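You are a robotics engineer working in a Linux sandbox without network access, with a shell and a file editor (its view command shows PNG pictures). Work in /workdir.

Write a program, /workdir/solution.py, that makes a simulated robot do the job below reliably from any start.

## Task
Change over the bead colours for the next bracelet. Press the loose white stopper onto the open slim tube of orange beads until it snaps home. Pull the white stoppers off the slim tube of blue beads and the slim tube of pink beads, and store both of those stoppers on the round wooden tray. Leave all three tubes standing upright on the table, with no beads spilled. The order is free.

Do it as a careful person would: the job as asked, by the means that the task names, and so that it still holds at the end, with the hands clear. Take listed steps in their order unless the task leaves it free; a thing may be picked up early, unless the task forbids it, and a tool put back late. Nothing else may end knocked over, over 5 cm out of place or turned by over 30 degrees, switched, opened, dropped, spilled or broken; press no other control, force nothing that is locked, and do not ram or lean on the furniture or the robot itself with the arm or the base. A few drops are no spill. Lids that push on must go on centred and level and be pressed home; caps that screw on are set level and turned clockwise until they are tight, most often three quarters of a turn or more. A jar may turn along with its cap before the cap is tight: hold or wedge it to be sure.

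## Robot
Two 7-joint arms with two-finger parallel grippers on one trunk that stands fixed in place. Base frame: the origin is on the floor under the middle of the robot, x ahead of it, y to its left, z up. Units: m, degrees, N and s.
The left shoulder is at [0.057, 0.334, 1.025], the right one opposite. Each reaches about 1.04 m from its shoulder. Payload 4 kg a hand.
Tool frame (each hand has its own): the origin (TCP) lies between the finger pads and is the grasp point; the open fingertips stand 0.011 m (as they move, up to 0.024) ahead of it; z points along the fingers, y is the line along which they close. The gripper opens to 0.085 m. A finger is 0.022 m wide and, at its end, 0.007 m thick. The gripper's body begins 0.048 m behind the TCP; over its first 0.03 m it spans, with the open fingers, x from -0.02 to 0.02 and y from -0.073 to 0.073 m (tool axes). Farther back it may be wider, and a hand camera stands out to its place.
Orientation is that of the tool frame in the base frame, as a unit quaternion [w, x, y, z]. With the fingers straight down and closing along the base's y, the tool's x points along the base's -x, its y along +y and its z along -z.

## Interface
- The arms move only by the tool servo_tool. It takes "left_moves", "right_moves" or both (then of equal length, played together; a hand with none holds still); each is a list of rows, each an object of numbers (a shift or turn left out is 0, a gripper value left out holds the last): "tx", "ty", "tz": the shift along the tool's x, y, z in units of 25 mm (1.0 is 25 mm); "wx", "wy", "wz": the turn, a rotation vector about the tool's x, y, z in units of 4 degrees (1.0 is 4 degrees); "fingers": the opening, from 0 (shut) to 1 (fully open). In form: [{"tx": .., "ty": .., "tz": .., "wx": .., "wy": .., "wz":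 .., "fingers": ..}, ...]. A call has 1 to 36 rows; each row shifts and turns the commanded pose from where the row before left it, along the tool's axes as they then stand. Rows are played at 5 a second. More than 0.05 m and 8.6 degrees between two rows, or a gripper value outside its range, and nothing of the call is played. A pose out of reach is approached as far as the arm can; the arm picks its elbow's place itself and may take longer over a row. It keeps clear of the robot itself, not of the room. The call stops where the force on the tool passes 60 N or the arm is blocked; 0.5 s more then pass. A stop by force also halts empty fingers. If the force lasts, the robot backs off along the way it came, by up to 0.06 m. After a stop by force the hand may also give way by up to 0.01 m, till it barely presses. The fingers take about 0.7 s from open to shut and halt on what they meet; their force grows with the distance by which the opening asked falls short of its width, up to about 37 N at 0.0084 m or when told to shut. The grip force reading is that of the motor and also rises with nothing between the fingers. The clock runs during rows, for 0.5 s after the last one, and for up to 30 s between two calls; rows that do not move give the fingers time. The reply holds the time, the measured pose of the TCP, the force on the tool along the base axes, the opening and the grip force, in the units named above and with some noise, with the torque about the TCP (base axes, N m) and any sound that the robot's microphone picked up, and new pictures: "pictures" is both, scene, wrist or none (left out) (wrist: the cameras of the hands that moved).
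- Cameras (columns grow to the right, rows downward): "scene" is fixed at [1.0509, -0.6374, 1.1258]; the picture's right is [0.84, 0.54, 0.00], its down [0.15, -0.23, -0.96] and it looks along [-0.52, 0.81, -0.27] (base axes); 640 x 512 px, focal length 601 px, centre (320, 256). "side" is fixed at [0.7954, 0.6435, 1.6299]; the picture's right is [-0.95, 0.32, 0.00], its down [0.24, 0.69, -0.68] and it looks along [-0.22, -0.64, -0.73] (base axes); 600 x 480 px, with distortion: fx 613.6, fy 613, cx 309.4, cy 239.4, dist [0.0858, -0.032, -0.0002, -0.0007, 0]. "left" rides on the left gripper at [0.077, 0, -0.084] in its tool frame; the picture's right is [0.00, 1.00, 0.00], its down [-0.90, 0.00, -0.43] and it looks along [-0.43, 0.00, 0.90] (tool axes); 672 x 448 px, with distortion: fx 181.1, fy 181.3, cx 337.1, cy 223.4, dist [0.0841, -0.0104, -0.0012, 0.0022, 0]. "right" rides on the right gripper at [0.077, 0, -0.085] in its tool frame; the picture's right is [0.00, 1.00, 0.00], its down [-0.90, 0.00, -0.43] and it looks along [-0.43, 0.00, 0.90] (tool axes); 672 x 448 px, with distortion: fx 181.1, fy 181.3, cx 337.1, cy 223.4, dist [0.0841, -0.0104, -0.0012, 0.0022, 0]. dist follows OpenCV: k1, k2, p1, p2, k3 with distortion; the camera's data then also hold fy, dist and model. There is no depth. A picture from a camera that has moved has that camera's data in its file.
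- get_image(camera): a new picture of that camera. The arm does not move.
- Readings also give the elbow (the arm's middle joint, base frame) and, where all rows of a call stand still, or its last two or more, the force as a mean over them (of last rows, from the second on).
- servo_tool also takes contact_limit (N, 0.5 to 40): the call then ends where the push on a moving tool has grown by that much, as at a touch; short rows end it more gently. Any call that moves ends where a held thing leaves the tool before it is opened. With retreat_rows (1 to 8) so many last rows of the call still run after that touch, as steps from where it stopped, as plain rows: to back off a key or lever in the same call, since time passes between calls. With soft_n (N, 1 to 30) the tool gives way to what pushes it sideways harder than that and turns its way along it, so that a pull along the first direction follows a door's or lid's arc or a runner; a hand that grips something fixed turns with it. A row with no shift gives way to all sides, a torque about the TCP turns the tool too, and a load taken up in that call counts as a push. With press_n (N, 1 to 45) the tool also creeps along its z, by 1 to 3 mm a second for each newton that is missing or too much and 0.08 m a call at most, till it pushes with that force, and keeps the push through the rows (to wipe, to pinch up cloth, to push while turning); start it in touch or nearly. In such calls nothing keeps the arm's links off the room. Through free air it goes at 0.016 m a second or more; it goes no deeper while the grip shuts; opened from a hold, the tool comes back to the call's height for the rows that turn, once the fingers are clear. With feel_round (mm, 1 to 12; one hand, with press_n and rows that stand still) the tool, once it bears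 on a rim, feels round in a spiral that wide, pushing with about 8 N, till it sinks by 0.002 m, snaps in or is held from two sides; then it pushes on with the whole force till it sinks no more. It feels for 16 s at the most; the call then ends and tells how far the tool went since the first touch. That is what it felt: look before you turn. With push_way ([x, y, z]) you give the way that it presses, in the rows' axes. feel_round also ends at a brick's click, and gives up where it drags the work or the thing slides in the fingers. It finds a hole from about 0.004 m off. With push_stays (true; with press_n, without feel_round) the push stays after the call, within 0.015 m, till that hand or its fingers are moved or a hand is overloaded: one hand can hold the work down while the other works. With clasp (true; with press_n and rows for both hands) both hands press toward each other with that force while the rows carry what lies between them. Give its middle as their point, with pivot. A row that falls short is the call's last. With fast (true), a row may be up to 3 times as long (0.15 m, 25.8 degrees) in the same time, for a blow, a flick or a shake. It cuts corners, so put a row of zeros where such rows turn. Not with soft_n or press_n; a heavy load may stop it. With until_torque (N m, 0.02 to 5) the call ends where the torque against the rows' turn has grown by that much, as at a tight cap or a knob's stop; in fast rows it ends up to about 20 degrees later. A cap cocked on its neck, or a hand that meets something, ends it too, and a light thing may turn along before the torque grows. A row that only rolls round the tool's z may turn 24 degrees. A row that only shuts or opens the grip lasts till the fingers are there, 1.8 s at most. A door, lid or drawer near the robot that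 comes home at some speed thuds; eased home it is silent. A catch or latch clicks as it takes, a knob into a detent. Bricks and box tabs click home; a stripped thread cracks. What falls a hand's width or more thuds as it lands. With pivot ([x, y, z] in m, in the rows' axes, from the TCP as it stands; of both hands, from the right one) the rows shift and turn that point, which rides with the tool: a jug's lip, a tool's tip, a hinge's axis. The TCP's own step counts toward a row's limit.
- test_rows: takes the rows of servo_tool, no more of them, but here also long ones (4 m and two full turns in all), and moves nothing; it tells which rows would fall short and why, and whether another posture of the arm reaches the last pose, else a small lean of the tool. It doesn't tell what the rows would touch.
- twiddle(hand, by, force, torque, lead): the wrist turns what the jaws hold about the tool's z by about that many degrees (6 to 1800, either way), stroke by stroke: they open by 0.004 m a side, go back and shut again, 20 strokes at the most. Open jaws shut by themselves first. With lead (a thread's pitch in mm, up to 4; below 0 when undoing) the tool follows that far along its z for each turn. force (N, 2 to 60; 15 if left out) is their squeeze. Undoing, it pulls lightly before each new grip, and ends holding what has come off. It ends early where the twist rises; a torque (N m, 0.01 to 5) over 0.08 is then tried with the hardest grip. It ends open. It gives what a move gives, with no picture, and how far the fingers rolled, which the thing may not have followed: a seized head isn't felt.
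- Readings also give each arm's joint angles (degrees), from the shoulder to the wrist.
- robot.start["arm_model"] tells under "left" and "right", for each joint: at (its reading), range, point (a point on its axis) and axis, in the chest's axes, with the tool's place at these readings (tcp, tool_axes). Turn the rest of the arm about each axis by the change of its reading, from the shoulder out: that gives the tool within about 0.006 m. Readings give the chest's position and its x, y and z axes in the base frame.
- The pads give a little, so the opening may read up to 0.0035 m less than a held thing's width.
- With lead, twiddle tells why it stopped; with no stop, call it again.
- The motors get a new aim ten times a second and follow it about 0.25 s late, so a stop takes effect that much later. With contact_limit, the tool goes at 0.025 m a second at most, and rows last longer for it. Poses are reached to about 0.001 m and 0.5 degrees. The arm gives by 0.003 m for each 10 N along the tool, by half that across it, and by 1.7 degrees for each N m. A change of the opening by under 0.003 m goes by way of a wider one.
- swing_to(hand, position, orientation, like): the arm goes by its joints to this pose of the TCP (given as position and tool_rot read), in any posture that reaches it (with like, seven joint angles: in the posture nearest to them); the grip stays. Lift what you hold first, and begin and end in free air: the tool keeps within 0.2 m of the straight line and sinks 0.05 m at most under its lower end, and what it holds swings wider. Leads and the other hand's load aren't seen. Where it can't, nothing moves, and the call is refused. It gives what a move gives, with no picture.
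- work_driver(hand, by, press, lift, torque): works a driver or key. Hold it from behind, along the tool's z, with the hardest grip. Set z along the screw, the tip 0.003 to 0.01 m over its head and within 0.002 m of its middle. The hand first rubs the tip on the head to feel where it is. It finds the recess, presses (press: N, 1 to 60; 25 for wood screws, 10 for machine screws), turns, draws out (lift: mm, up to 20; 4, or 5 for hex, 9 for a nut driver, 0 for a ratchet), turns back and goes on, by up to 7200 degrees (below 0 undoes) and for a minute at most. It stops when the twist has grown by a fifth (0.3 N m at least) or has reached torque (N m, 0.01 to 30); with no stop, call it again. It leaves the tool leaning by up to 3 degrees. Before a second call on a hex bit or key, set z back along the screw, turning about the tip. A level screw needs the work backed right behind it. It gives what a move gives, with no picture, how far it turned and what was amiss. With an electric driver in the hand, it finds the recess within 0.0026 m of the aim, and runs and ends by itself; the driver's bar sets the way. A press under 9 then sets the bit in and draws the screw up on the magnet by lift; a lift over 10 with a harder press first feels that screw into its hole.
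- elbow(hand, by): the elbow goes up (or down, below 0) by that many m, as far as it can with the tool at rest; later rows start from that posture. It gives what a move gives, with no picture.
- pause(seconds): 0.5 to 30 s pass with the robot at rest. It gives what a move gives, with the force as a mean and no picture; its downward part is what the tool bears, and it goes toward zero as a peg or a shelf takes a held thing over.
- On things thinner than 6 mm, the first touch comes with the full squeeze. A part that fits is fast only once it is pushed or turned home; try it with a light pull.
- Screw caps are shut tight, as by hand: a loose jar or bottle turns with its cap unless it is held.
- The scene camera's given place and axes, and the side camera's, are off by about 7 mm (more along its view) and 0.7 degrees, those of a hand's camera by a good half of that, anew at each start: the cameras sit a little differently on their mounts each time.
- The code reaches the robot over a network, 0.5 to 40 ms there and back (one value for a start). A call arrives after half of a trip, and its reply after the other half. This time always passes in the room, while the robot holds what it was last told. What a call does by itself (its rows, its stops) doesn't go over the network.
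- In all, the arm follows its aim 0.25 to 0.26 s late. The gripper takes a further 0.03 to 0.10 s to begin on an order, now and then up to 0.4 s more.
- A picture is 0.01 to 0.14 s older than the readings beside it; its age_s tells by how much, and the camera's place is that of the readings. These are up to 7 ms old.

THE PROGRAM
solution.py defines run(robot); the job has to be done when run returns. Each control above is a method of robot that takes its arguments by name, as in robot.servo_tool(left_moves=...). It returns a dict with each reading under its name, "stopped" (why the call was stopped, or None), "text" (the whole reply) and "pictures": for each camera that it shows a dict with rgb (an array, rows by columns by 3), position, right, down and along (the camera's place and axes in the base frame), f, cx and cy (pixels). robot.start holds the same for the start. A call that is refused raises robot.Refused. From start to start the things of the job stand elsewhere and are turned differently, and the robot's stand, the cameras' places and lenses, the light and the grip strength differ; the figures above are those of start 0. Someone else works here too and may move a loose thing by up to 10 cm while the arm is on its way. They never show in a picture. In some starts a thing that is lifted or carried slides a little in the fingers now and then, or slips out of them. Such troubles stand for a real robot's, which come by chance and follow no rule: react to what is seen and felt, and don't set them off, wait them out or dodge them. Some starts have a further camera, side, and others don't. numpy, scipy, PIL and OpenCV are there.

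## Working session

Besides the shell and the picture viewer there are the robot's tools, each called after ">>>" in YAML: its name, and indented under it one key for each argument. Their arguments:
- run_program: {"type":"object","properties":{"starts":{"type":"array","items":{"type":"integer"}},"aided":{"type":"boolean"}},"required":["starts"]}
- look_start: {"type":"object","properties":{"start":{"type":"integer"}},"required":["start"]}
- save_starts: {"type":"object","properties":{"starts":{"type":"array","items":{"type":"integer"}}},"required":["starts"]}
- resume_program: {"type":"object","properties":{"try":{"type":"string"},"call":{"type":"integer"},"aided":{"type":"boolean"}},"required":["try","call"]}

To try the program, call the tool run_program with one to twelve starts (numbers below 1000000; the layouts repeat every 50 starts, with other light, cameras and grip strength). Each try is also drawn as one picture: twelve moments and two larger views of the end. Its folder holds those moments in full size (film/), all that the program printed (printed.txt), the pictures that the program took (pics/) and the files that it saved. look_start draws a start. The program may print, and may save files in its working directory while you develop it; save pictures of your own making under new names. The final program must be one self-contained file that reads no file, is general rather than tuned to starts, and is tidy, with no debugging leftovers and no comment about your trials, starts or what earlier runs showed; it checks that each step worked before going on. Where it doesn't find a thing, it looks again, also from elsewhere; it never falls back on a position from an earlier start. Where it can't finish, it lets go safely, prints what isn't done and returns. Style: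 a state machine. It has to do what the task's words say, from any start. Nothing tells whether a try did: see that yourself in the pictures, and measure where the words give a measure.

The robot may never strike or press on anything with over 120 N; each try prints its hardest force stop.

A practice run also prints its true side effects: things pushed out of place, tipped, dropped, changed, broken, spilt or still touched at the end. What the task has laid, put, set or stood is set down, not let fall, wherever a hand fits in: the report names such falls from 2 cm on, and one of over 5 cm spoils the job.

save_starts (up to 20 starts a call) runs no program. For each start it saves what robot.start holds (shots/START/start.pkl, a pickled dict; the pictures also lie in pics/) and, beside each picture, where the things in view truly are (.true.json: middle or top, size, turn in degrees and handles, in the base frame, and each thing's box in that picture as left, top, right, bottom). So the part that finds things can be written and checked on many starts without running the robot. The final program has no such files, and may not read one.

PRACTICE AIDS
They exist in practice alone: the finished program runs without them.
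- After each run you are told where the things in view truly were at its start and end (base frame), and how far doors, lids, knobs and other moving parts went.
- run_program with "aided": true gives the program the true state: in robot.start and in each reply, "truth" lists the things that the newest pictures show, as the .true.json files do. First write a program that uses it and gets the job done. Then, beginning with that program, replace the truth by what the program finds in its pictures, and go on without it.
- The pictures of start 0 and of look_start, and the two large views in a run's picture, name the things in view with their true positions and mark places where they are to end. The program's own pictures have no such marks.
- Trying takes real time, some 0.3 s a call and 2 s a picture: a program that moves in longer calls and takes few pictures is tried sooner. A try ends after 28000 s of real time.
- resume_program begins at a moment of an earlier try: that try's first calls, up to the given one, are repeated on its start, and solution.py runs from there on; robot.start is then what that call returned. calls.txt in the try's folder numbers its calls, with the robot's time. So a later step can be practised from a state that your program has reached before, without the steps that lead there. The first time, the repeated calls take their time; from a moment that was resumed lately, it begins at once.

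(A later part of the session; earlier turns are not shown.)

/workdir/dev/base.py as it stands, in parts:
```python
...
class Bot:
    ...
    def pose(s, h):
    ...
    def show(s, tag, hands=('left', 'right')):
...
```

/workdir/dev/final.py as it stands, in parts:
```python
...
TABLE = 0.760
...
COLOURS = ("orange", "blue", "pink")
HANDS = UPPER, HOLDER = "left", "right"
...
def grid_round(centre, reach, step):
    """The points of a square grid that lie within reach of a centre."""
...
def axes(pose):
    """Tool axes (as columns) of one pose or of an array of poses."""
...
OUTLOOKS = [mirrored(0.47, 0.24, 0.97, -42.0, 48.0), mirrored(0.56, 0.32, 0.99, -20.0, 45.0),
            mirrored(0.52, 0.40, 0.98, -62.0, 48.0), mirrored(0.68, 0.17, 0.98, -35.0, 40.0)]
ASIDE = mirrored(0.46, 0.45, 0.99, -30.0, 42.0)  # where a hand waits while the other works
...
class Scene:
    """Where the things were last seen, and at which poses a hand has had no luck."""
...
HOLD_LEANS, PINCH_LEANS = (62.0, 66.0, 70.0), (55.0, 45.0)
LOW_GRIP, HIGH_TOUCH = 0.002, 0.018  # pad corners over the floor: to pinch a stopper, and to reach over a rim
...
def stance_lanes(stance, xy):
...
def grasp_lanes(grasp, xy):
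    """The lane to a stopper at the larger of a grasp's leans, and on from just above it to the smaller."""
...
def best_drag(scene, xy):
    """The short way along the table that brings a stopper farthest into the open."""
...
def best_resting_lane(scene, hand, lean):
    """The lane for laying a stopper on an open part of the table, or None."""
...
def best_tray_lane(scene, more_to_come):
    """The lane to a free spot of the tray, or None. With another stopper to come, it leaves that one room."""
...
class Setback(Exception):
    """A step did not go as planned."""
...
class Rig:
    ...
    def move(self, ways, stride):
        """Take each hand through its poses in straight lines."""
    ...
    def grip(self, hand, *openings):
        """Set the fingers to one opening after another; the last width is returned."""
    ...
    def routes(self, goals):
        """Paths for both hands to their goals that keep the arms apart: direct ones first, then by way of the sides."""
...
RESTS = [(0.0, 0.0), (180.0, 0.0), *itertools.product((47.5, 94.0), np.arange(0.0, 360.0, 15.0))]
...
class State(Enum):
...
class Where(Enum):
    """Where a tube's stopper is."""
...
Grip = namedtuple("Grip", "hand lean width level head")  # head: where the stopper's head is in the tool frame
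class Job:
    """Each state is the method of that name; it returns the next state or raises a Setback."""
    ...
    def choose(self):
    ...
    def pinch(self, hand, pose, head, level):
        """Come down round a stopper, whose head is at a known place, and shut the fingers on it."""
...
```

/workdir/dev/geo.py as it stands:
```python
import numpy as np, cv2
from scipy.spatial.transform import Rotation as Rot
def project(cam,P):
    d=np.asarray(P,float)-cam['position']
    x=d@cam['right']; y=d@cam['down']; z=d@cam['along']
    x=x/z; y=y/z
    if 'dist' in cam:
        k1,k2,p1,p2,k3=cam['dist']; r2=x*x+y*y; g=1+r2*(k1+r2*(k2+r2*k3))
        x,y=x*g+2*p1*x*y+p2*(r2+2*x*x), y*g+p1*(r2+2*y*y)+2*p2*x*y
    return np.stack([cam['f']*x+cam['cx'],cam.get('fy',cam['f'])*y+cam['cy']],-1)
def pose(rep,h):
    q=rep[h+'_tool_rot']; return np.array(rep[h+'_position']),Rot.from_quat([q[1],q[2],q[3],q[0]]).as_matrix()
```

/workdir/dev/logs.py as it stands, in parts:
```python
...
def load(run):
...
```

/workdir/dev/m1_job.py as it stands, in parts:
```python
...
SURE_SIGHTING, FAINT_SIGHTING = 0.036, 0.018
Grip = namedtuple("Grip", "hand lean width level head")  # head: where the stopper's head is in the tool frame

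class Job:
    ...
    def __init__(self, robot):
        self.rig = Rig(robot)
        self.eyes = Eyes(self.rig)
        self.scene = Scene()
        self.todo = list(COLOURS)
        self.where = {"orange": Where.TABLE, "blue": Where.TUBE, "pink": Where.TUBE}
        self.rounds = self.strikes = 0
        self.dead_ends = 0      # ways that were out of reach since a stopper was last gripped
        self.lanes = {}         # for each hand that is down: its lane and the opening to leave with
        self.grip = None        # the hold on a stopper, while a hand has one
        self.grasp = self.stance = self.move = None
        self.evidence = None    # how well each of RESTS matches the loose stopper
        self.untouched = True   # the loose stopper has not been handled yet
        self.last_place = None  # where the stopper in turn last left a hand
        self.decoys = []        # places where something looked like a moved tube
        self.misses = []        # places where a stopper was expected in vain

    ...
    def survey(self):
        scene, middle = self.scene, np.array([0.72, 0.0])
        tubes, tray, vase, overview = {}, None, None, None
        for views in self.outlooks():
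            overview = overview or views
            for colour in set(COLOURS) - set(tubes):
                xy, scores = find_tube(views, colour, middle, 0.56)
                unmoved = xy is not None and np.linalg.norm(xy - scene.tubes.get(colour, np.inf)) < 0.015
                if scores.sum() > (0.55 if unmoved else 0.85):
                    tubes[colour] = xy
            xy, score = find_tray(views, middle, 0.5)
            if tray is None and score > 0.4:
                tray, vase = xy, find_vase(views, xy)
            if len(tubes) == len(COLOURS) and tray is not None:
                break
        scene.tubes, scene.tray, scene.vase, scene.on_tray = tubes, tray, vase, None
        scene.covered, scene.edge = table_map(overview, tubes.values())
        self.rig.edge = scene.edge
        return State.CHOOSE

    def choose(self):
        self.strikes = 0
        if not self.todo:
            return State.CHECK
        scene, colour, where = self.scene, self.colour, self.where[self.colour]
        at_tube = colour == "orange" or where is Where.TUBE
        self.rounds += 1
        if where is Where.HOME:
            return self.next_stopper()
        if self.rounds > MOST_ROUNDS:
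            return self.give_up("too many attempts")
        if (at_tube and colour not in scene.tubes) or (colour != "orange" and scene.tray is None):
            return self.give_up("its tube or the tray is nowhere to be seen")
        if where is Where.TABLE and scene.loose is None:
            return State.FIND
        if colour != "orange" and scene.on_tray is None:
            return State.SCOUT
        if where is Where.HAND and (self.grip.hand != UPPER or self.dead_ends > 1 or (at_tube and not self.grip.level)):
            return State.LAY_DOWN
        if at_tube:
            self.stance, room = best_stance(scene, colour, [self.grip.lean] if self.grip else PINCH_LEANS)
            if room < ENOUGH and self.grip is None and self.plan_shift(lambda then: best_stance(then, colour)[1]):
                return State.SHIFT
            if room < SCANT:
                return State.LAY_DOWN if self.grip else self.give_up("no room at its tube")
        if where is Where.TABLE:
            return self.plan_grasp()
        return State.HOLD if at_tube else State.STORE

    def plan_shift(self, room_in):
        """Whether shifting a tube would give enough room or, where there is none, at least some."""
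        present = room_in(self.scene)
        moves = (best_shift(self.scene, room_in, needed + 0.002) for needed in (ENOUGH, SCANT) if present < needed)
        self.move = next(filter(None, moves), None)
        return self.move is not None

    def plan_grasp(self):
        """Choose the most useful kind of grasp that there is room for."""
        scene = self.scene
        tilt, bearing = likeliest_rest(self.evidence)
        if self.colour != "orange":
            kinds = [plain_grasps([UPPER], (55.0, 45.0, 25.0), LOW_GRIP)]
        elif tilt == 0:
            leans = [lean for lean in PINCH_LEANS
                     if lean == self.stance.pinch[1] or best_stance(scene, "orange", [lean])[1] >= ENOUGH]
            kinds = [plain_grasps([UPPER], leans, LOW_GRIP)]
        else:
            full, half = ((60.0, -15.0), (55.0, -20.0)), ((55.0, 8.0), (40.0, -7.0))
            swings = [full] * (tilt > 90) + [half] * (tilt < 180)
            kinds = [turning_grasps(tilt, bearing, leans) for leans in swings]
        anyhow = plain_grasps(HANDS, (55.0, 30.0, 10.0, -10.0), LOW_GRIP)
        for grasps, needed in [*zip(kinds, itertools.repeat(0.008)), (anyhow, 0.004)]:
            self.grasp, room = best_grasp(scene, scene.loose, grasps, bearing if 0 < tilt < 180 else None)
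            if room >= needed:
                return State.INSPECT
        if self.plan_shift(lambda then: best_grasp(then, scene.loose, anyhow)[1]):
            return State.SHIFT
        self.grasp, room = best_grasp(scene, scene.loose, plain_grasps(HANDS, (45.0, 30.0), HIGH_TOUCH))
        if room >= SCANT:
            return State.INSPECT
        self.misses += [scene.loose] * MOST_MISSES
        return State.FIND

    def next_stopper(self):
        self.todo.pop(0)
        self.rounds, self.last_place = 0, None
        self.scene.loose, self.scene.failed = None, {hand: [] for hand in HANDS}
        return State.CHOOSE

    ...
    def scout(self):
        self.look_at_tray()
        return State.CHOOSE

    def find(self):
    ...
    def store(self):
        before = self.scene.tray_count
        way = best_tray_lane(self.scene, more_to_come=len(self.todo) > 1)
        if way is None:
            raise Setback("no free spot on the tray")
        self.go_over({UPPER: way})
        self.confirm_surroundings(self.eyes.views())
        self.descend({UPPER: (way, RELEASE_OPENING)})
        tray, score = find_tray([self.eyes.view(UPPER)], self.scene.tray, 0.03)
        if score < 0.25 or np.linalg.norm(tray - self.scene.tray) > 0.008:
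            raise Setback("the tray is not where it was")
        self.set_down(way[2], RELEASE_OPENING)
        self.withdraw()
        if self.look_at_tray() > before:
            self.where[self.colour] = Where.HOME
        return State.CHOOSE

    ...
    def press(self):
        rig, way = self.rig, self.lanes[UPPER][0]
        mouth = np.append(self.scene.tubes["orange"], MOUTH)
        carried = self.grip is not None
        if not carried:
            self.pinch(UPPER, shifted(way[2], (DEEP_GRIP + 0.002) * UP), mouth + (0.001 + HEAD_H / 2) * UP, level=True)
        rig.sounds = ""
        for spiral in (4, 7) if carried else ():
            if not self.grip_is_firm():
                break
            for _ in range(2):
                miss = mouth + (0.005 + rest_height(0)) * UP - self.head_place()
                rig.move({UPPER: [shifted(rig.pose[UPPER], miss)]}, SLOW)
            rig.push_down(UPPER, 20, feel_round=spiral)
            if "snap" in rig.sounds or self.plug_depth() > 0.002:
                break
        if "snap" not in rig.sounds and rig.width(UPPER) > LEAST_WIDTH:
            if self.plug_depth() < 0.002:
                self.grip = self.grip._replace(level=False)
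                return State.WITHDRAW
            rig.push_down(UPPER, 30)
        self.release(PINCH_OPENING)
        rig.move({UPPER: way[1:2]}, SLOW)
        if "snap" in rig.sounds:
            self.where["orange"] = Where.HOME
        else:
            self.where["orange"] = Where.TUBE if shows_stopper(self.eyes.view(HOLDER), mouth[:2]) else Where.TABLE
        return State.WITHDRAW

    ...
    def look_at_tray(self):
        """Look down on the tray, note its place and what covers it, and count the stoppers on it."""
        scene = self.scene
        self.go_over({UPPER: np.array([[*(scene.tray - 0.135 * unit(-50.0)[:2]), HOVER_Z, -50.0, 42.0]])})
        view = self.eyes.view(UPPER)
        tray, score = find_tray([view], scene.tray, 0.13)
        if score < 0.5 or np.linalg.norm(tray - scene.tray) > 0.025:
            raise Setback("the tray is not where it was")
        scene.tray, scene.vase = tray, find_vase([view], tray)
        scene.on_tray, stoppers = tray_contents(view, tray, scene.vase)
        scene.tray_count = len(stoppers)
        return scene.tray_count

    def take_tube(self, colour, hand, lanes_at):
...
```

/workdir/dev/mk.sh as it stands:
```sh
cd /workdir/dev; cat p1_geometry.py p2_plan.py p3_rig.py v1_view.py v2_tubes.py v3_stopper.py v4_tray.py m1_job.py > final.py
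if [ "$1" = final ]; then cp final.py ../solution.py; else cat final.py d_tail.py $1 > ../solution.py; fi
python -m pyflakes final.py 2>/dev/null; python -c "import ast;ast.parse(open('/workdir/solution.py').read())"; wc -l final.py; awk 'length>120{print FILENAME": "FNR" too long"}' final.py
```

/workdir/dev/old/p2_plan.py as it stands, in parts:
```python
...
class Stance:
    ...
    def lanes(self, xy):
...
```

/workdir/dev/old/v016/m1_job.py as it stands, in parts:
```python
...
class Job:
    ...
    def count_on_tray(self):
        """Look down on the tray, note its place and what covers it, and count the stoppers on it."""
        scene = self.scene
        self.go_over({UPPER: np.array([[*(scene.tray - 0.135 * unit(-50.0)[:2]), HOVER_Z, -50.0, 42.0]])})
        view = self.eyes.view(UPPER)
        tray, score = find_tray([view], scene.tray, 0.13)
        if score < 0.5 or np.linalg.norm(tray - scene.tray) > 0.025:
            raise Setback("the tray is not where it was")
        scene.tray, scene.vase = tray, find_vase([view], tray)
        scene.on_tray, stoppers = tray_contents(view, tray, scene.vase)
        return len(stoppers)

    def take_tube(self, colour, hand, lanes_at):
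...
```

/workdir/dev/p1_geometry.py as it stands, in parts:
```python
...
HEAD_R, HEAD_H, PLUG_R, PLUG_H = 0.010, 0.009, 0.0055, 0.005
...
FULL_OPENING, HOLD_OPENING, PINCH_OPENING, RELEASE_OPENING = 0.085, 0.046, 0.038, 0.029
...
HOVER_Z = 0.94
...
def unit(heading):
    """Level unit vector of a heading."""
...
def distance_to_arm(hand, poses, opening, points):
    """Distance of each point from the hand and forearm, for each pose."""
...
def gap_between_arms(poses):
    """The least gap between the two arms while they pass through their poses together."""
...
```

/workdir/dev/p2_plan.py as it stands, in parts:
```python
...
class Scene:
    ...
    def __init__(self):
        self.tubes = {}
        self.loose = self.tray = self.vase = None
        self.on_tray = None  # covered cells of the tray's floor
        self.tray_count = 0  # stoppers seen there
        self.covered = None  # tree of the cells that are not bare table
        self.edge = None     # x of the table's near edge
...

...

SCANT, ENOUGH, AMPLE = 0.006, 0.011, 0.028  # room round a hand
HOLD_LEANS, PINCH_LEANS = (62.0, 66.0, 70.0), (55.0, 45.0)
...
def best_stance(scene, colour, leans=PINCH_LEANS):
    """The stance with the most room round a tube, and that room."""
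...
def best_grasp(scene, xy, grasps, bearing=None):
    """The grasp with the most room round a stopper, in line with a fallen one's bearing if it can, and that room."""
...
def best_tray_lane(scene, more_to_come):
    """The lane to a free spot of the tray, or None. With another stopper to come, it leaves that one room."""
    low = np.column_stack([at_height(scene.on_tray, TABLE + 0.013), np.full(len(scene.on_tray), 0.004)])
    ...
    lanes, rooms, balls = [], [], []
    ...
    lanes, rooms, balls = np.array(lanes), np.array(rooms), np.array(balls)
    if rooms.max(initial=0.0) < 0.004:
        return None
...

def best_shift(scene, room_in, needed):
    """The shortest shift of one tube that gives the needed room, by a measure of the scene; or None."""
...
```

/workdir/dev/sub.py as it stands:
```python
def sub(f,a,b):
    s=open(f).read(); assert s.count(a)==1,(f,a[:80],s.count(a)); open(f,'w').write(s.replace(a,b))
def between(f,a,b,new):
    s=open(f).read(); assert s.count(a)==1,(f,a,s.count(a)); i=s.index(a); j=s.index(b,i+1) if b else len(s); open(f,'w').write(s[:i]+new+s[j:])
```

```bash
cd /workdir/dev; export OMP_NUM_THREADS=1; cat > t_rand.py <<'E'
import json,time,sys
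exec(open('/workdir/dev/final.py').read())
np.set_printoptions(precision=3,suppress=True,linewidth=200)
L=list(json.load(open('/workdir/dev/layouts.json')).values())
REL={c:np.array([np.array(l['tubes'][c[0]])-l['tray'][:2] for l in L]) for c in COLOURS}
LO=np.array([-.214,-.151])
dd=lambda a,b:np.linalg.norm(a-b,axis=-1).min()
print('spacing',[round(dd(REL[a],REL[b]),3) for a,b in itertools.combinations(COLOURS,2)],[round(dd(REL[c],LO),3) for c in COLOURS],[round(dd(REL[c],0),3) for c in COLOURS])
class R(Rig):
    def __init__(s): s.pose=dict(OUTLOOKS[0]); s.edge=0; s.w=.04
    def width(s,h): return s.w if h=="left" else .04
rng=np.random.default_rng(int(sys.argv[1])); bad=shifts=0
for k in range(int(sys.argv[2])):
    while 1:
        rel={c:REL[c][rng.integers(40)]+rng.normal(0,.015,2) for c in COLOURS}; P=np.array([*rel.values(),LO])
        D=np.linalg.norm(P[:,None]-P,axis=-1)+np.eye(4)
        if D[:3,:3].min()>.055 and D.min()>.04 and np.linalg.norm(P,axis=1).min()>.105 and P[:,0].max()<.025 and P[:,0].min()>-.345: break
    job=Job.__new__(Job); sc=job.scene=Scene(); sc.tray=np.array([.834,.031])+rng.choice([-.05,0,.05],2); sc.vase=sc.tray+[-.03,-.028]; sc.tubes={c:sc.tray+rel[c] for c in COLOURS}; sc.loose=sc.tray+LO
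    sc.edge=sc.tray[0]-.36; sc.covered=cKDTree(np.vstack([grid_round(sc.tray,.07,.005),[[sc.edge,y] for y in np.arange(-.7,.7,.005)],[[sc.tray[0]+.06,y] for y in np.arange(-.7,.7,.005)]]))
    sc.on_tray=np.array([sc.tray+np.array(a)+(np.array(b)-a)*t+e*np.array([-.66,.75]) for a,b in (((-.058,.008),(.004,.062)),((-.041,.002),(.02,.056))) for t in np.linspace(0,1,15) for e in (-.005,0,.005)])
    job.todo=list(COLOURS); job.where={"orange":Where.TABLE,"blue":Where.TUBE,"pink":Where.TUBE}; job.rounds=job.strikes=job.dead_ends=0; job.grip=None; job.misses=[]; job.evidence=np.eye(len(RESTS))[0]
    start=dict(sc.tubes); r=R(); out=[]; fail=False
    def go(g):
        global fail
        g={h:g.get(h,ASIDE[h]) for h in HANDS}; r.w=.02 if job.grip else .04; p=next(r.routes(g),None)
        if p is None: out.append('NOROUTE')
        r.pose.update(g)
    for _ in range(40):
        s=job.choose()
        if s is State.CHECK: break
        c=job.colour if job.todo else None
        if s is State.SHIFT: sc.tubes[job.move.colour]=job.move.goal; out.append('shift'); shifts+=1
        elif s is State.INSPECT:
            g=job.grasp; go({g.hand:grasp_lanes(g,sc.loose)[0][0]})
            if g.z>TABLE+LOW_GRIP: out.append('DRAG'); sc.loose=sc.loose+best_drag(sc,sc.loose); continue
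            job.grip=Grip(g.hand,g.pick,.02,g.pick in PINCH_LEANS,None); job.where[c]=Where.HAND; sc.loose=None
        elif s is State.LAY_DOWN:
            w=best_resting_lane(sc,job.grip.hand,job.grip.lean); out.append('lay')
            if w is None: out.append('NOSPOT'); break
            go({job.grip.hand:w[0]}); job.grip=None; job.where[c]=Where.TABLE; sc.loose=w[2,:2]+axes(w[2])[:2]@[-.006,0,.0185]
        elif s is State.HOLD:
            ln=stance_lanes(job.stance,sc.tubes[c]); go({h:ln[h][0] for h in HANDS})
            if c=='orange': job.grip=None; job.where[c]=Where.HOME
            else: job.grip=Grip(UPPER,job.stance.pinch[1],.02,True,None); job.where[c]=Where.HAND
        elif s is State.STORE:
            w=best_tray_lane(sc,c=='blue') if k%10==0 or np.linalg.norm(P[:3],axis=1).min()<.16 else 0
            if w is None: out.append('NOTRAY'); break
            if w is not 0: go({UPPER:w[0]}); sc.on_tray=np.vstack([sc.on_tray,grid_round(w[2,:2]+axes(w[2])[:2]@[-.006,0,.0185],.009,.003)])
            job.grip=None; job.where[c]=Where.HOME
        elif s is State.FIND: out.append('FIND'); break
    if any(w is not Where.HOME for w in job.where.values()): bad+=1; out.append('FAIL')
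    if set(out)-{'shift','lay'} or len(out)>3: print(k,out,sc.tray,start,flush=True)
print('bad',bad,'shifts',shifts)
E
timeout 560 python -W ignore t_rand.py 1 300
```

```text
spacing [np.float64(0.079), np.float64(0.058), np.float64(0.068)] [np.float64(0.036), np.float64(0.05), np.float64(0.057)] [np.float64(0.13), np.float64(0.124), np.float64(0.129)]
37 ['NOROUTE'] [ 0.784 -0.019] {'orange': array([ 0.443, -0.149]), 'blue': array([0.443, 0.101]), 'pink': array([0.531, 0.002])}
54 ['NOROUTE'] [0.784 0.081] {'orange': array([0.505, 0.008]), 'blue': array([0.61, 0.2 ]), 'pink': array([0.672, 0.305])}
150 ['NOTRAY', 'FAIL'] [ 0.834 -0.019] {'orange': array([ 0.764, -0.183]), 'blue': array([ 0.527, -0.273]), 'pink': array([0.792, 0.091])}
179 ['NOROUTE'] [0.784 0.081] {'orange': array([ 0.474, -0.081]), 'blue': array([0.472, 0.023]), 'pink': array([0.564, 0.078])}
215 ['NOROUTE'] [0.784 0.031] {'orange': array([ 0.508, -0.122]), 'blue': array([ 0.464, -0.059]), 'pink': array([0.706, 0.298])}
bad 1 shifts 58
```

>>> resume_program:
  try: "016_start536"
  call: 64

```text
start 536: the program ran to its end; ended at 1430 s after 1013 calls; force stops 0; side effects: none; picture: runs/018_start536/film.png
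truly, at the start (base frame, m): seed bead tube middle [0.835, -0.215, 0.8], turned -3.0 degrees; seed bead tube middle [0.769, 0.217, 0.8], turned 11.0 degrees; round wooden tray middle [0.834, 0.031, 0.766], turned -150.0 degrees; seed bead tube middle [0.61, 0.04, 0.8], turned -133.0 degrees; bead tube stopper middle [0.61, 0.04, 0.842], turned -133.0 degrees; bead tube stopper middle [0.769, 0.217, 0.842], turned 11.0 degrees
truly, at the end (base frame, m): seed bead tube middle [0.79, -0.192, 0.8], turned -7.0 degrees; seed bead tube middle [0.771, 0.216, 0.8], turned 10.0 degrees; round wooden tray middle [0.834, 0.031, 0.766], turned -150.0 degrees; seed bead tube middle [0.609, 0.041, 0.8], turned -135.0 degrees; polished cabochon stone middle [0.775, -0.47, 0.765], turned -90.0 degrees; round medallion blank middle [0.77, -0.555, 0.762], turned -90.0 degrees; brass ring middle [0.79, 0.545, 0.762], turned -90.0 degrees; resin pendant middle [0.803, 0.399, 0.763], turned -110.0 degrees; polished cabochon stone middle [0.8, -0.51, 0.765], turned -90.0 degrees; resin pendant middle [0.815, 0.352, 0.763], turned -85.0 degrees; silver bangle middle [0.825, 0.485, 0.763], turned -90.0 degrees; resin pendant middle [0.803, 0.306, 0.763], turned -60.0 degrees; bead tube stopper middle [0.79, -0.192, 0.842], turned -25.0 degrees; round medallion blank middle [0.815, -0.59, 0.762], turned -90.0 degrees; measuring jug middle [0.825, 0.655, 0.832], turned 95.0 degrees
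truly, parts that move: tool drawer slides from 0 (shut) to 320 (open) mm: 0 at the start, 0 to 0 on the way, 0 at the end; round nose pliers handle turns from 0 (shut) to 13 (open) degrees: -0 at the start, -0 to -0 on the way, -0 at the end; spinner switch turns from -20 (shut) to 20 (open) degrees: -20 at the start, -20 to -20 on the way, -20 at the end; desk lamp switch slides from 0 (shut) to 2 (open) mm: -0 at the start, -0 to -0 on the way, -0 at the end; spinner turntable turns from 0 (shut) to 360 (open) degrees: 0 at the start, 0 to 0 on the way, 0 at the end
Giving up on the orange tube's stopper: too many attempts
INSPECT: no stopper where one was seen
Not done: the orange tube's stopper is pressed home
1430.0 wake survey find hold press hold press hold press hold press hold press hold press hold press hold press hold press hold press hold press hold press hold press hold press hold press hold press hold press hold press hold press hold press hold press hold press find hold press hold press hold press hold press hold press hold press hold press hold press hold press hold press hold press hold press hold press hold press hold press hold press hold press hold press hold press hold press hold press scout hold pull find recover survey find inspect drag find inspect drag find inspect pick store hold pull store check
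```

```bash
cd /workdir/dev; export OMP_NUM_THREADS=1; tail -32 ../runs/018_start536/notes.txt | cut -c1-220; python - <<'E'
from logs import *
L=load('018_start536')
I=[i for i,l in enumerate(L) if 'drag' in l[0] or 'pull' in l[0]]
import os
os.system('python show.py 018_start536 %d %d | grep "drag\|pull" | cut -c1-130'%(I[0],I[-1]))
E
```

```text
841 1172.5 choose -> HOLD Stance(hold=((20.0), 70.0), pinch=((-80.0), 55.0)) (cpu 0.0)
850 1185.3 hold -> PULL [0.7714 0.2166] w 0.0184 (cpu 0.2)
857 1195.8 pull -> WITHDRAW None (cpu 0.1)
883 1227.5 find -> CHOOSE [ 0.985 -0.378] rest 0 0 margin 0.42 (cpu 11.1)
883 1227.5 choose -> INSPECT Grasp(hand='right', heading=(20.0), pick=55.0, put=55.0, z=0.762) (cpu 0.0)
887   !! inspect no stopper where one was seen
887 1233.9 recover -> SURVEY  (cpu 0.0)
891 1238.6 survey -> CHOOSE {'o': ([ 0.7903, -0.1908]), 'p': ([0.6106, 0.0414]), 'b': ([0.7728, 0.2172])} tray [0.828  0.0355] vase [0.8057 0.0036] edge 0.478 (cpu 0.9)
913 1260.8 find -> CHOOSE [0.859 0.111] rest 0 0 margin 0.34 (cpu 9.8)
913 1260.8 choose -> INSPECT Grasp(hand='left', heading=(-40.0), pick=30.0, put=30.0, z=0.778) (cpu 13.6)
919 1282.2 inspect -> DRAG [0.8602 0.1098] rest 94 103 margin 0.54 (cpu 0.8)
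922    1287.2 ['stopped in row 10 (left hand): the force on the tool changed by as much as was a']
924 1290.9 drag -> WITHDRAW  (cpu 0.0)
931 1300.2 find -> CHOOSE [0.859 0.126] rest 180 0 margin 0.47 (cpu 2.6)
931 1300.2 choose -> INSPECT Grasp(hand='left', heading=(-40.0), pick=30.0, put=30.0, z=0.778) (cpu 12.9)
937 1322.9 inspect -> DRAG [0.8581 0.1286] rest 180 0 margin 0.89 (cpu 0.8)
940    1328.9 ['stopped in row 15 (left hand): the force on the tool changed by as much as was a']
942 1332.8 drag -> WITHDRAW  (cpu 0.0)
949 1340.7 find -> CHOOSE [0.883 0.141] rest 94 -127 margin 0.16 (cpu 3.1)
949 1340.7 choose -> INSPECT Grasp(hand='left', heading=(20.0), pick=45.0, put=45.0, z=0.762) (cpu 0.0)
955 1350.2 inspect -> PICK [0.8748 0.138 ] rest 94 -149 margin 1.95 (cpu 0.8)
959 1356.5 pick -> WITHDRAW Grip(hand='left', lean=(45.0), width=0.0207, level=False, head=([-0.0074,  0.    ,  0.0199])) (cpu 0.0)
961    test left hand would fall short: row 10, 11, 12, 13, 14, 15, 16, 17, 18, 19, 20, 21 (row 10: joint 7 at its end (1 is at the shoulder); short by 0.003 m and 3.0 degrees; another posture of the arm reaches the last
962    test left hand would fall short: row 10, 11, 12, 13, 14, 15, 16, 17, 18, 19, 20, 21 (row 10: joint 7 at its end (1 is at the shoulder); short by 0.003 m and 3.0 degrees; another posture of the arm reaches the last
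970    1374.3 ['stopped in row 11 (left hand): the force on the tool changed by as much as was a']
976 1381.3 store -> CHOOSE  (cpu 1.7)
976 1381.3 choose -> HOLD Stance(hold=((60.0), 70.0), pinch=((-60.0), 55.0)) (cpu 0.0)
986 1393.5 hold -> PULL [0.6091 0.0411] w 0.0181 (cpu 0.2)
990    1400.1 ['heard: pop']
990 1400.1 pull -> WITHDRAW Grip(hand='left', lean=(55.0), width=0.0204, level=True, head=([-0.003 ,  0.    ,  0.0171])) (cpu 0.0)
1007 1423.2 store -> CHOOSE  (cpu 1.2)
1014 1430.0 check -> DONE  (cpu 0.9)
850 blue pull 1187.3 l 7 [-20.5   0.   14.3] [0.7713 0.229  0.8554] -80.0 55.2 F [0.0, -1.0, -0.6] w 0.0386 [-27.9, 81.9, -62.4, 4
851 blue pull 1189.0 l 3 [0 0 0] [0.7704 0.2283 0.8557] -80.1 55.2 F [-2.6, -1.2, 1.6] w 0.0187 [-27.8, 81.9, -62.4, 41.9, 6.6, 68
852 blue pull 1191.0 l 7 [ 20.5   0.  -14.3] [0.7714 0.2292 0.8741] -80.0 54.6 F [1.8, 1.3, -14.9] w 0.0187 [-27.8, 80.0, -62.2, 4
853 blue pull 1192.9 l 7 [-20.5   0.   14.3] [0.7705 0.2281 0.8572] -80.0 55.2 F [-2.0, -0.1, -1.7] w 0.0187 [-27.7, 81.7, -62.1, 
854 blue pull 1194.5 l 3 [0 0 0] [0.7712 0.2283 0.8548] -79.9 55.0 F [-0.7, -0.5, -0.4] w 0.0372 [-27.9, 81.7, -62.0, 42.2, 6.4, 6
855 blue pull 1195.8 l 4 [ 20.5   0.  -14.3] [0.7712 0.2288 0.8812] -79.9 55.0 F [-0.3, 0.9, -0.6] w 0.0372 [-27.8, 79.6, -62.1, 4
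919 blue drag 1283.7 l 1 [0 0 0] [0.857  0.1154 0.8282] -40.0 29.8 F [0.0, -0.2, 1.1] w 0.0001 [6.1, 68.0, -12.2, 39.0, -5.5, 48.0
920 blue drag 1284.7 l 2 [-4.5  1.5 12.2] [0.8574 0.1125 0.8144] -40.0 29.7 F [0.1, -0.4, -0.5] w 0.0001 [6.3, 69.2, -12.2, 39.0, 
921 blue drag 1287.2 l 17 [-12.    0.   20.8] [0.8578 0.1125 0.8058] -40.0 29.7 F [-0.2, -0.2, 0.3] w 0.0001 [6.2, 69.8, -12.3, 39
922 blue drag 1289.5 l 9 [  2.7 -34.9   1.5] [0.8827 0.1372 0.7934] -40.0 29.8 F [-1.0, -0.4, 0.1] w 0.0001 [4.8, 75.4, -12.5, 28.
923 blue drag 1290.9 l 4 [ 12.4   0.  -21.7] [0.8817 0.1372 0.8186] -40.0 29.8 F [-0.9, -1.1, -0.4] w 0.0001 [5.1, 73.2, -12.1, 28
937 blue drag 1324.4 l 1 [0 0 0] [0.8551 0.1327 0.8288] -40.1 30.1 F [-0.6, -0.5, 0.2] w 0.0 [4.4, 66.7, -12.5, 42.1, -5.8, 46.0, 
938 blue drag 1325.4 l 2 [-4.5  1.6 12.2] [0.8553 0.1294 0.8162] -40.1 30.1 F [-0.1, -0.3, 0.3] w 0.0 [4.6, 67.7, -12.5, 42.5, -5.
939 blue drag 1328.9 l 17 [-12.    0.   20.8] [0.8559 0.1295 0.7999] -40.1 30.1 F [0.3, -0.5, 0.7] w 0.0 [4.6, 69.0, -12.7, 42.6, 
940 blue drag 1331.3 l 9 [ 10.3 -32.9   6. ] [0.8857 0.1472 0.7962] -40.1 29.9 F [-0.9, 0.3, -0.5] w 0.0 [4.0, 75.5, -12.7, 27.6, 
941 blue drag 1332.8 l 4 [ 12.5   0.  -21.7] [0.8865 0.1474 0.8221] -40.1 30.0 F [-0.1, 0.2, -0.5] w 0.0 [4.2, 74.2, -12.5, 26.0, 
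986 pink pull 1394.4 l 1 [0 0 0] [0.6036 0.0513 0.8814] -60.1 54.8 F [-0.5, -0.6, -0.2] w 0.0381 [-28.4, 60.6, -60.1, 110.2, -22.4
987 pink pull 1396.4 l 7 [-20.5   0.   14.3] [0.603  0.052  0.8566] -60.2 54.9 F [-0.2, 0.4, -0.3] w 0.0381 [-28.4, 64.6, -59.9, 1
988 pink pull 1398.1 l 3 [0 0 0] [0.6034 0.052  0.8568] -60.2 54.9 F [-1.0, -0.2, 0.3] w 0.0204 [-28.3, 64.6, -59.8, 110.4, -20.0,
989 pink pull 1400.1 l 7 [ 20.5  -0.  -14.3] [0.6041 0.0521 0.8813] -60.1 54.8 F [-0.1, -0.5, -1.0] w 0.0204 [-28.4, 60.5, -59.9, <stdin>:5: SyntaxWarning: invalid escape sequence '\|'
```

```bash
cd /workdir/dev; export OMP_NUM_THREADS=1; cat > t_tmp.py <<'E'
from sub import *
f='m1_job.py'
sub('p2_plan.py','''    """The lane to a free spot of the tray, or None. With another stopper to come, it leaves that one room."""''','''    """The lane to a free spot of the tray, and its room. With another stopper to come, it leaves that one room."""''')
between('p2_plan.py','''    if rooms.max(initial=0.0) < 0.004:''','''def best_shift''','''    if not len(lanes):
        return None, -1.0
    second = rooms
    if more_to_come:
        past = distance_to_arm(UPPER, lanes[:, 2], RELEASE_OPENING, balls[None, :, :3]) - balls[:, 3]
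        apart = np.linalg.norm(balls[:, None, :2] - balls[:, :2], axis=-1) - 2 * HEAD_R
        second = np.minimum(np.minimum(2 * past + 0.006, apart), rooms[:, None]).max(0)
    best = (np.minimum(rooms, second) + 0.1 * (rooms + second) + (rooms >= LEAST_ROOM)).argmax()
    return lanes[best], rooms[best]


''')
sub('p2_plan.py','SCANT, ENOUGH, AMPLE = 0.006, 0.011, 0.028  # room round a hand','LEAST_ROOM, SCANT, ENOUGH, AMPLE = 0.004, 0.006, 0.011, 0.028  # room round a hand')
sub('p2_plan.py','''        self.tray_count = 0  # stoppers seen there
''','')
sub(f,'(anyhow, 0.004)','(anyhow, LEAST_ROOM)')
sub(f,'''        scene.tubes, scene.tray, scene.vase, scene.on_tray = tubes, tray, vase, None
''','''        scene.tubes, scene.tray, scene.vase, self.berth = tubes, tray, vase, None
''')
sub(f,'''colour != "orange" and scene.on_tray is None''','''colour != "orange" and self.berth is None''')
sub(f,'''        self.grasp = self.stance = self.move = None
''','''        self.grasp = self.stance = self.move = self.berth = None
''')
sub(f,'''Grip = namedtuple(''','''Berth = namedtuple("Berth", "lane count")                # the way to a free spot of the tray; stoppers already there
Grip = namedtuple(''')
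sub(f,'''        self.look_at_tray()
        return State.CHOOSE
''','''        count = self.look_at_tray()
        way, room = best_tray_lane(self.scene, more_to_come=len(self.todo) > 1)
        if room >= LEAST_ROOM:
            self.berth = Berth(way, count)
            return State.CHOOSE
        if self.grip:
            return State.LAY_DOWN
        if self.plan_shift(lambda then: best_tray_lane(then, more_to_come=False)[1], SCANT):
            return State.SHIFT
        raise Setback("no free spot on the tray")
''')
between(f,'    def plan_shift','    def plan_grasp','''    def plan_shift(self, room_in, *needs):
        """Whether shifting a tube would give one of the needed rooms, the first if it can."""
        present = room_in(self.scene)
        moves = (best_shift(self.scene, room_in, needed + 0.002) for needed in needs if present < needed)
        self.move = next(filter(None, moves), None)
        return self.move is not None

''')
sub(f,'''            if room < ENOUGH and self.grip is None and self.plan_shift(lambda then: best_stance(then, colour)[1]):''',
'''            if self.grip is None and self.plan_shift(lambda then: best_stance(then, colour)[1], ENOUGH, SCANT):''')
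sub(f,'''best_grasp(then, scene.loose, anyhow)[1]):''','''best_grasp(then, scene.loose, anyhow)[1], ENOUGH):''')
sub(f,'''        before = self.scene.tray_count
        way = best_tray_lane(self.scene, more_to_come=len(self.todo) > 1)
        if way is None:
            raise Setback("no free spot on the tray")
''','''        (way, before), self.berth = self.berth, None
''')
sub(f,'''        scene.tray_count = len(stoppers)
        return scene.tray_count
''','''        return len(stoppers)
''')
sub(f,'''        carried = self.grip is not None
        if not carried:''','''        carried, rig.sounds = self.grip is not None, ""
        if not carried:''')
sub(f,'''        rig.sounds = ""
        for spiral''','''        for spiral''')
sub(f,'''        self.rounds, self.last_place = 0, None
''','''        self.rounds, self.last_place, self.berth = 0, None, None
''')
between('t_rand.py','        elif s is State.STORE:','        elif s is State.FIND','''        elif s is State.SCOUT:
            go({UPPER:np.array([*(sc.tray-0.135*unit(-50.0)[:2]),HOVER_Z,-50.,42.])}); job.look_at_tray=lambda:0
            if not (k%10==0 or np.linalg.norm(P[:3],axis=1).min()<.16): job.berth=Berth(None,0); continue
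            try: s=job.scout()
            except Setback: out.append('NOTRAY'); break
            if s is State.SHIFT: sc.tubes[job.move.colour]=job.move.goal; out.append('TRAYSHIFT'); shifts+=1
        elif s is State.STORE:
            w=job.berth.lane; job.berth=None
            if w is not None: go({UPPER:w[0]}); sc.on_tray=np.vstack([sc.on_tray,grid_round(w[2,:2]+axes(w[2])[:2]@[-.006,0,.0185],.009,.003)])
            job.grip=None; job.where[c]=Where.HOME
''')
sub('t_rand.py',"job.grip=None; job.misses","job.grip=job.berth=None; job.misses")
sub('t_rand.py',"out.append('NOROUTE')","out.append('NOROUTE %s -> %s gap %.3f'%(r.pose,g,gap_between_arms({h:g[h][None] for h in g})))")
E
python t_tmp.py; bash mk.sh;  timeout 570 python -W ignore t_rand.py 1 220
```

```text
1594 final.py
spacing [np.float64(0.079), np.float64(0.058), np.float64(0.068)] [np.float64(0.036), np.float64(0.05), np.float64(0.057)] [np.float64(0.13), np.float64(0.124), np.float64(0.129)]
37 ["NOROUTE {'left': array([  0.697,   0.084,   0.94 , -50.   ,  42.   ]), 'right': array([ 0.46, -0.45,  0.99, 30.  , 42.  ])} -> {'left': array([  0.443,   0.113,   0.94 , -90.   ,  55.   ]), 'right': array([ 0.349,  0.067,  0.94 , 20.   , 70.   ])} gap 0.039", "NOROUTE {'left': array([  0.443,   0.113,   0.94 , -90.   ,  55.   ]), 'right': array([ 0.349,  0.067,  0.94 , 20.   , 70.   ])} -> {'left': array([  0.697,   0.084,   0.94 , -50.   ,  42.   ]), 'right': array([ 0.46, -0.45,  0.99, 30.  , 42.  ])} gap 0.506"] [ 0.784 -0.019] {'orange': array([ 0.443, -0.149]), 'blue': array([0.443, 0.101]), 'pink': array([0.531, 0.002])}
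54 ["NOROUTE {'left': array([  0.697,   0.184,   0.94 , -50.   ,  42.   ]), 'right': array([ 0.46, -0.45,  0.99, 30.  , 42.  ])} -> {'left': array([   0.674,    0.313,    0.94 , -100.   ,   45.   ]), 'right': array([ 0.572,  0.305,  0.94 ,  0.   , 70.   ])} gap 0.001"] [0.784 0.081] {'orange': array([0.505, 0.008]), 'blue': array([0.61, 0.2 ]), 'pink': array([0.672, 0.305])}
150 ['TRAYSHIFT'] [ 0.834 -0.019] {'orange': array([ 0.764, -0.183]), 'blue': array([ 0.527, -0.273]), 'pink': array([0.792, 0.091])}
179 ["NOROUTE {'left': array([  0.697,   0.184,   0.94 , -50.   ,  42.   ]), 'right': array([ 0.46, -0.45,  0.99, 30.  , 42.  ])} -> {'left': array([   0.474,    0.032,    0.94 , -100.   ,   45.   ]), 'right': array([ 0.374,  0.006,  0.94 , 10.   , 70.   ])} gap 0.037", "NOROUTE {'left': array([   0.474,    0.032,    0.94 , -100.   ,   45.   ]), 'right': array([ 0.374,  0.006,  0.94 , 10.   , 70.   ])} -> {'left': array([  0.697,   0.184,   0.94 , -50.   ,  42.   ]), 'right': array([ 0.46, -0.45,  0.99, 30.  , 42.  ])} gap 0.601"] [0.784 0.081] {'orange': array([ 0.474, -0.081]), 'blue': array([0.472, 0.023]), 'pink': array([0.564, 0.078])}
193 ["NOROUTE {'left': array([  0.697,   0.134,   0.94 , -50.   ,  42.   ]), 'right': array([ 0.46, -0.45,  0.99, 30.  , 42.  ])} -> {'left': array([   0.452,    0.009,    0.94 , -100.   ,   45.   ]), 'right': array([ 0.351, -0.   ,  0.94 ,  0.   , 70.   ])} gap 0.030"] [0.784 0.031] {'orange': array([ 0.505, -0.1  ]), 'blue': array([0.567, 0.07 ]), 'pink': array([ 0.45, -0.  ])}
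215 ["NOROUTE {'left': array([  0.697,   0.134,   0.94 , -50.   ,  42.   ]), 'right': array([ 0.46, -0.45,  0.99, 30.  , 42.  ])} -> {'left': array([   0.466,   -0.047,    0.94 , -100.   ,   55.   ]), 'right': array([ 0.364, -0.059,  0.94 ,  0.   , 70.   ])} gap 0.031", "NOROUTE {'left': array([   0.466,   -0.047,    0.94 , -100.   ,   55.   ]), 'right': array([ 0.364, -0.059,  0.94 ,  0.   , 70.   ])} -> {'left': array([  0.697,   0.134,   0.94 , -50.   ,  42.   ]), 'right': array([ 0.46, -0.45,  0.99, 30.  , 42.  ])} gap 0.553"] [0.784 0.031] {'orange': array([ 0.508, -0.122]), 'blue': array([ 0.464, -0.059]), 'pink': array([0.706, 0.298])}
bad 0 shifts 40
```

```bash
cd /workdir; ls; ls dev; ls runs | tail -30; wc -l dev/*.py
```

```text
dev
pics
runs
shots
solution.py
start0
a_head.py
a_machine.py
audit.py
base.py
brief.py
d_tail.py
e1.py
e2.py
e3.py
e4.py
env.py
final.py
geo.py
h_drop.py
h_exp.py
judge.py
layouts.json
logs.py
m1.png
m1_job.py
m2.png
mk.sh
mk_aided.sh
mont.py
old
p1_geometry.py
p2_plan.py
p3_rig.py
show.py
study.py
sub.py
summ.py
t_bias.py
t_cal.py
t_cap.py
t_carry.py
t_col.py
t_count.py
t_find.py
t_fit.py
t_fit2.py
t_hard.py
t_hover.py
t_moved.py
t_plan.py
t_rand.py
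t_route.py
t_see.py
t_spread.py
t_tmp.py
t_tray.py
t_tube.py
v1_view.py
v2_tubes.py
v3_stopper.py
v4_tray.py
012_start223
012_start324
012_start425
012_start527
012_start628
012_start729
012_start830
013_start830
014_start830
015_start830
016_start1078
016_start132
016_start233
016_start334
016_start435
016_start536
016_start637
016_start738
016_start872
016_start975
017_start50
017_start52
017_start54
017_start58
017_start60
017_start62
017_start63
017_start66
017_start7
018_start536
    23 dev/a_head.py
   175 dev/a_machine.py
    19 dev/audit.py
    66 dev/base.py
    22 dev/brief.py
    63 dev/d_tail.py
    26 dev/e1.py
    37 dev/e2.py
    28 dev/e3.py
   129 dev/e4.py
    37 dev/env.py
  1594 dev/final.py
    12 dev/geo.py
    18 dev/h_drop.py
    31 dev/h_exp.py
    18 dev/judge.py
    19 dev/logs.py
   551 dev/m1_job.py
    13 dev/mont.py
   220 dev/p1_geometry.py
   257 dev/p2_plan.py
   203 dev/p3_rig.py
    11 dev/show.py
   110 dev/study.py
     4 dev/sub.py
    26 dev/summ.py
    20 dev/t_bias.py
    12 dev/t_cal.py
    16 dev/t_cap.py
    22 dev/t_carry.py
    15 dev/t_col.py
    17 dev/t_count.py
    17 dev/t_find.py
    35 dev/t_fit.py
    19 dev/t_fit2.py
    13 dev/t_hard.py
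    17 dev/t_hover.py
    17 dev/t_moved.py
    23 dev/t_plan.py
    58 dev/t_rand.py
    32 dev/t_route.py
    12 dev/t_see.py
    11 dev/t_spread.py
    83 dev/t_tmp.py
    12 dev/t_tray.py
    31 dev/t_tube.py
    91 dev/v1_view.py
    54 dev/v2_tubes.py
   143 dev/v3_stopper.py
    75 dev/v4_tray.py
  4557 total
```

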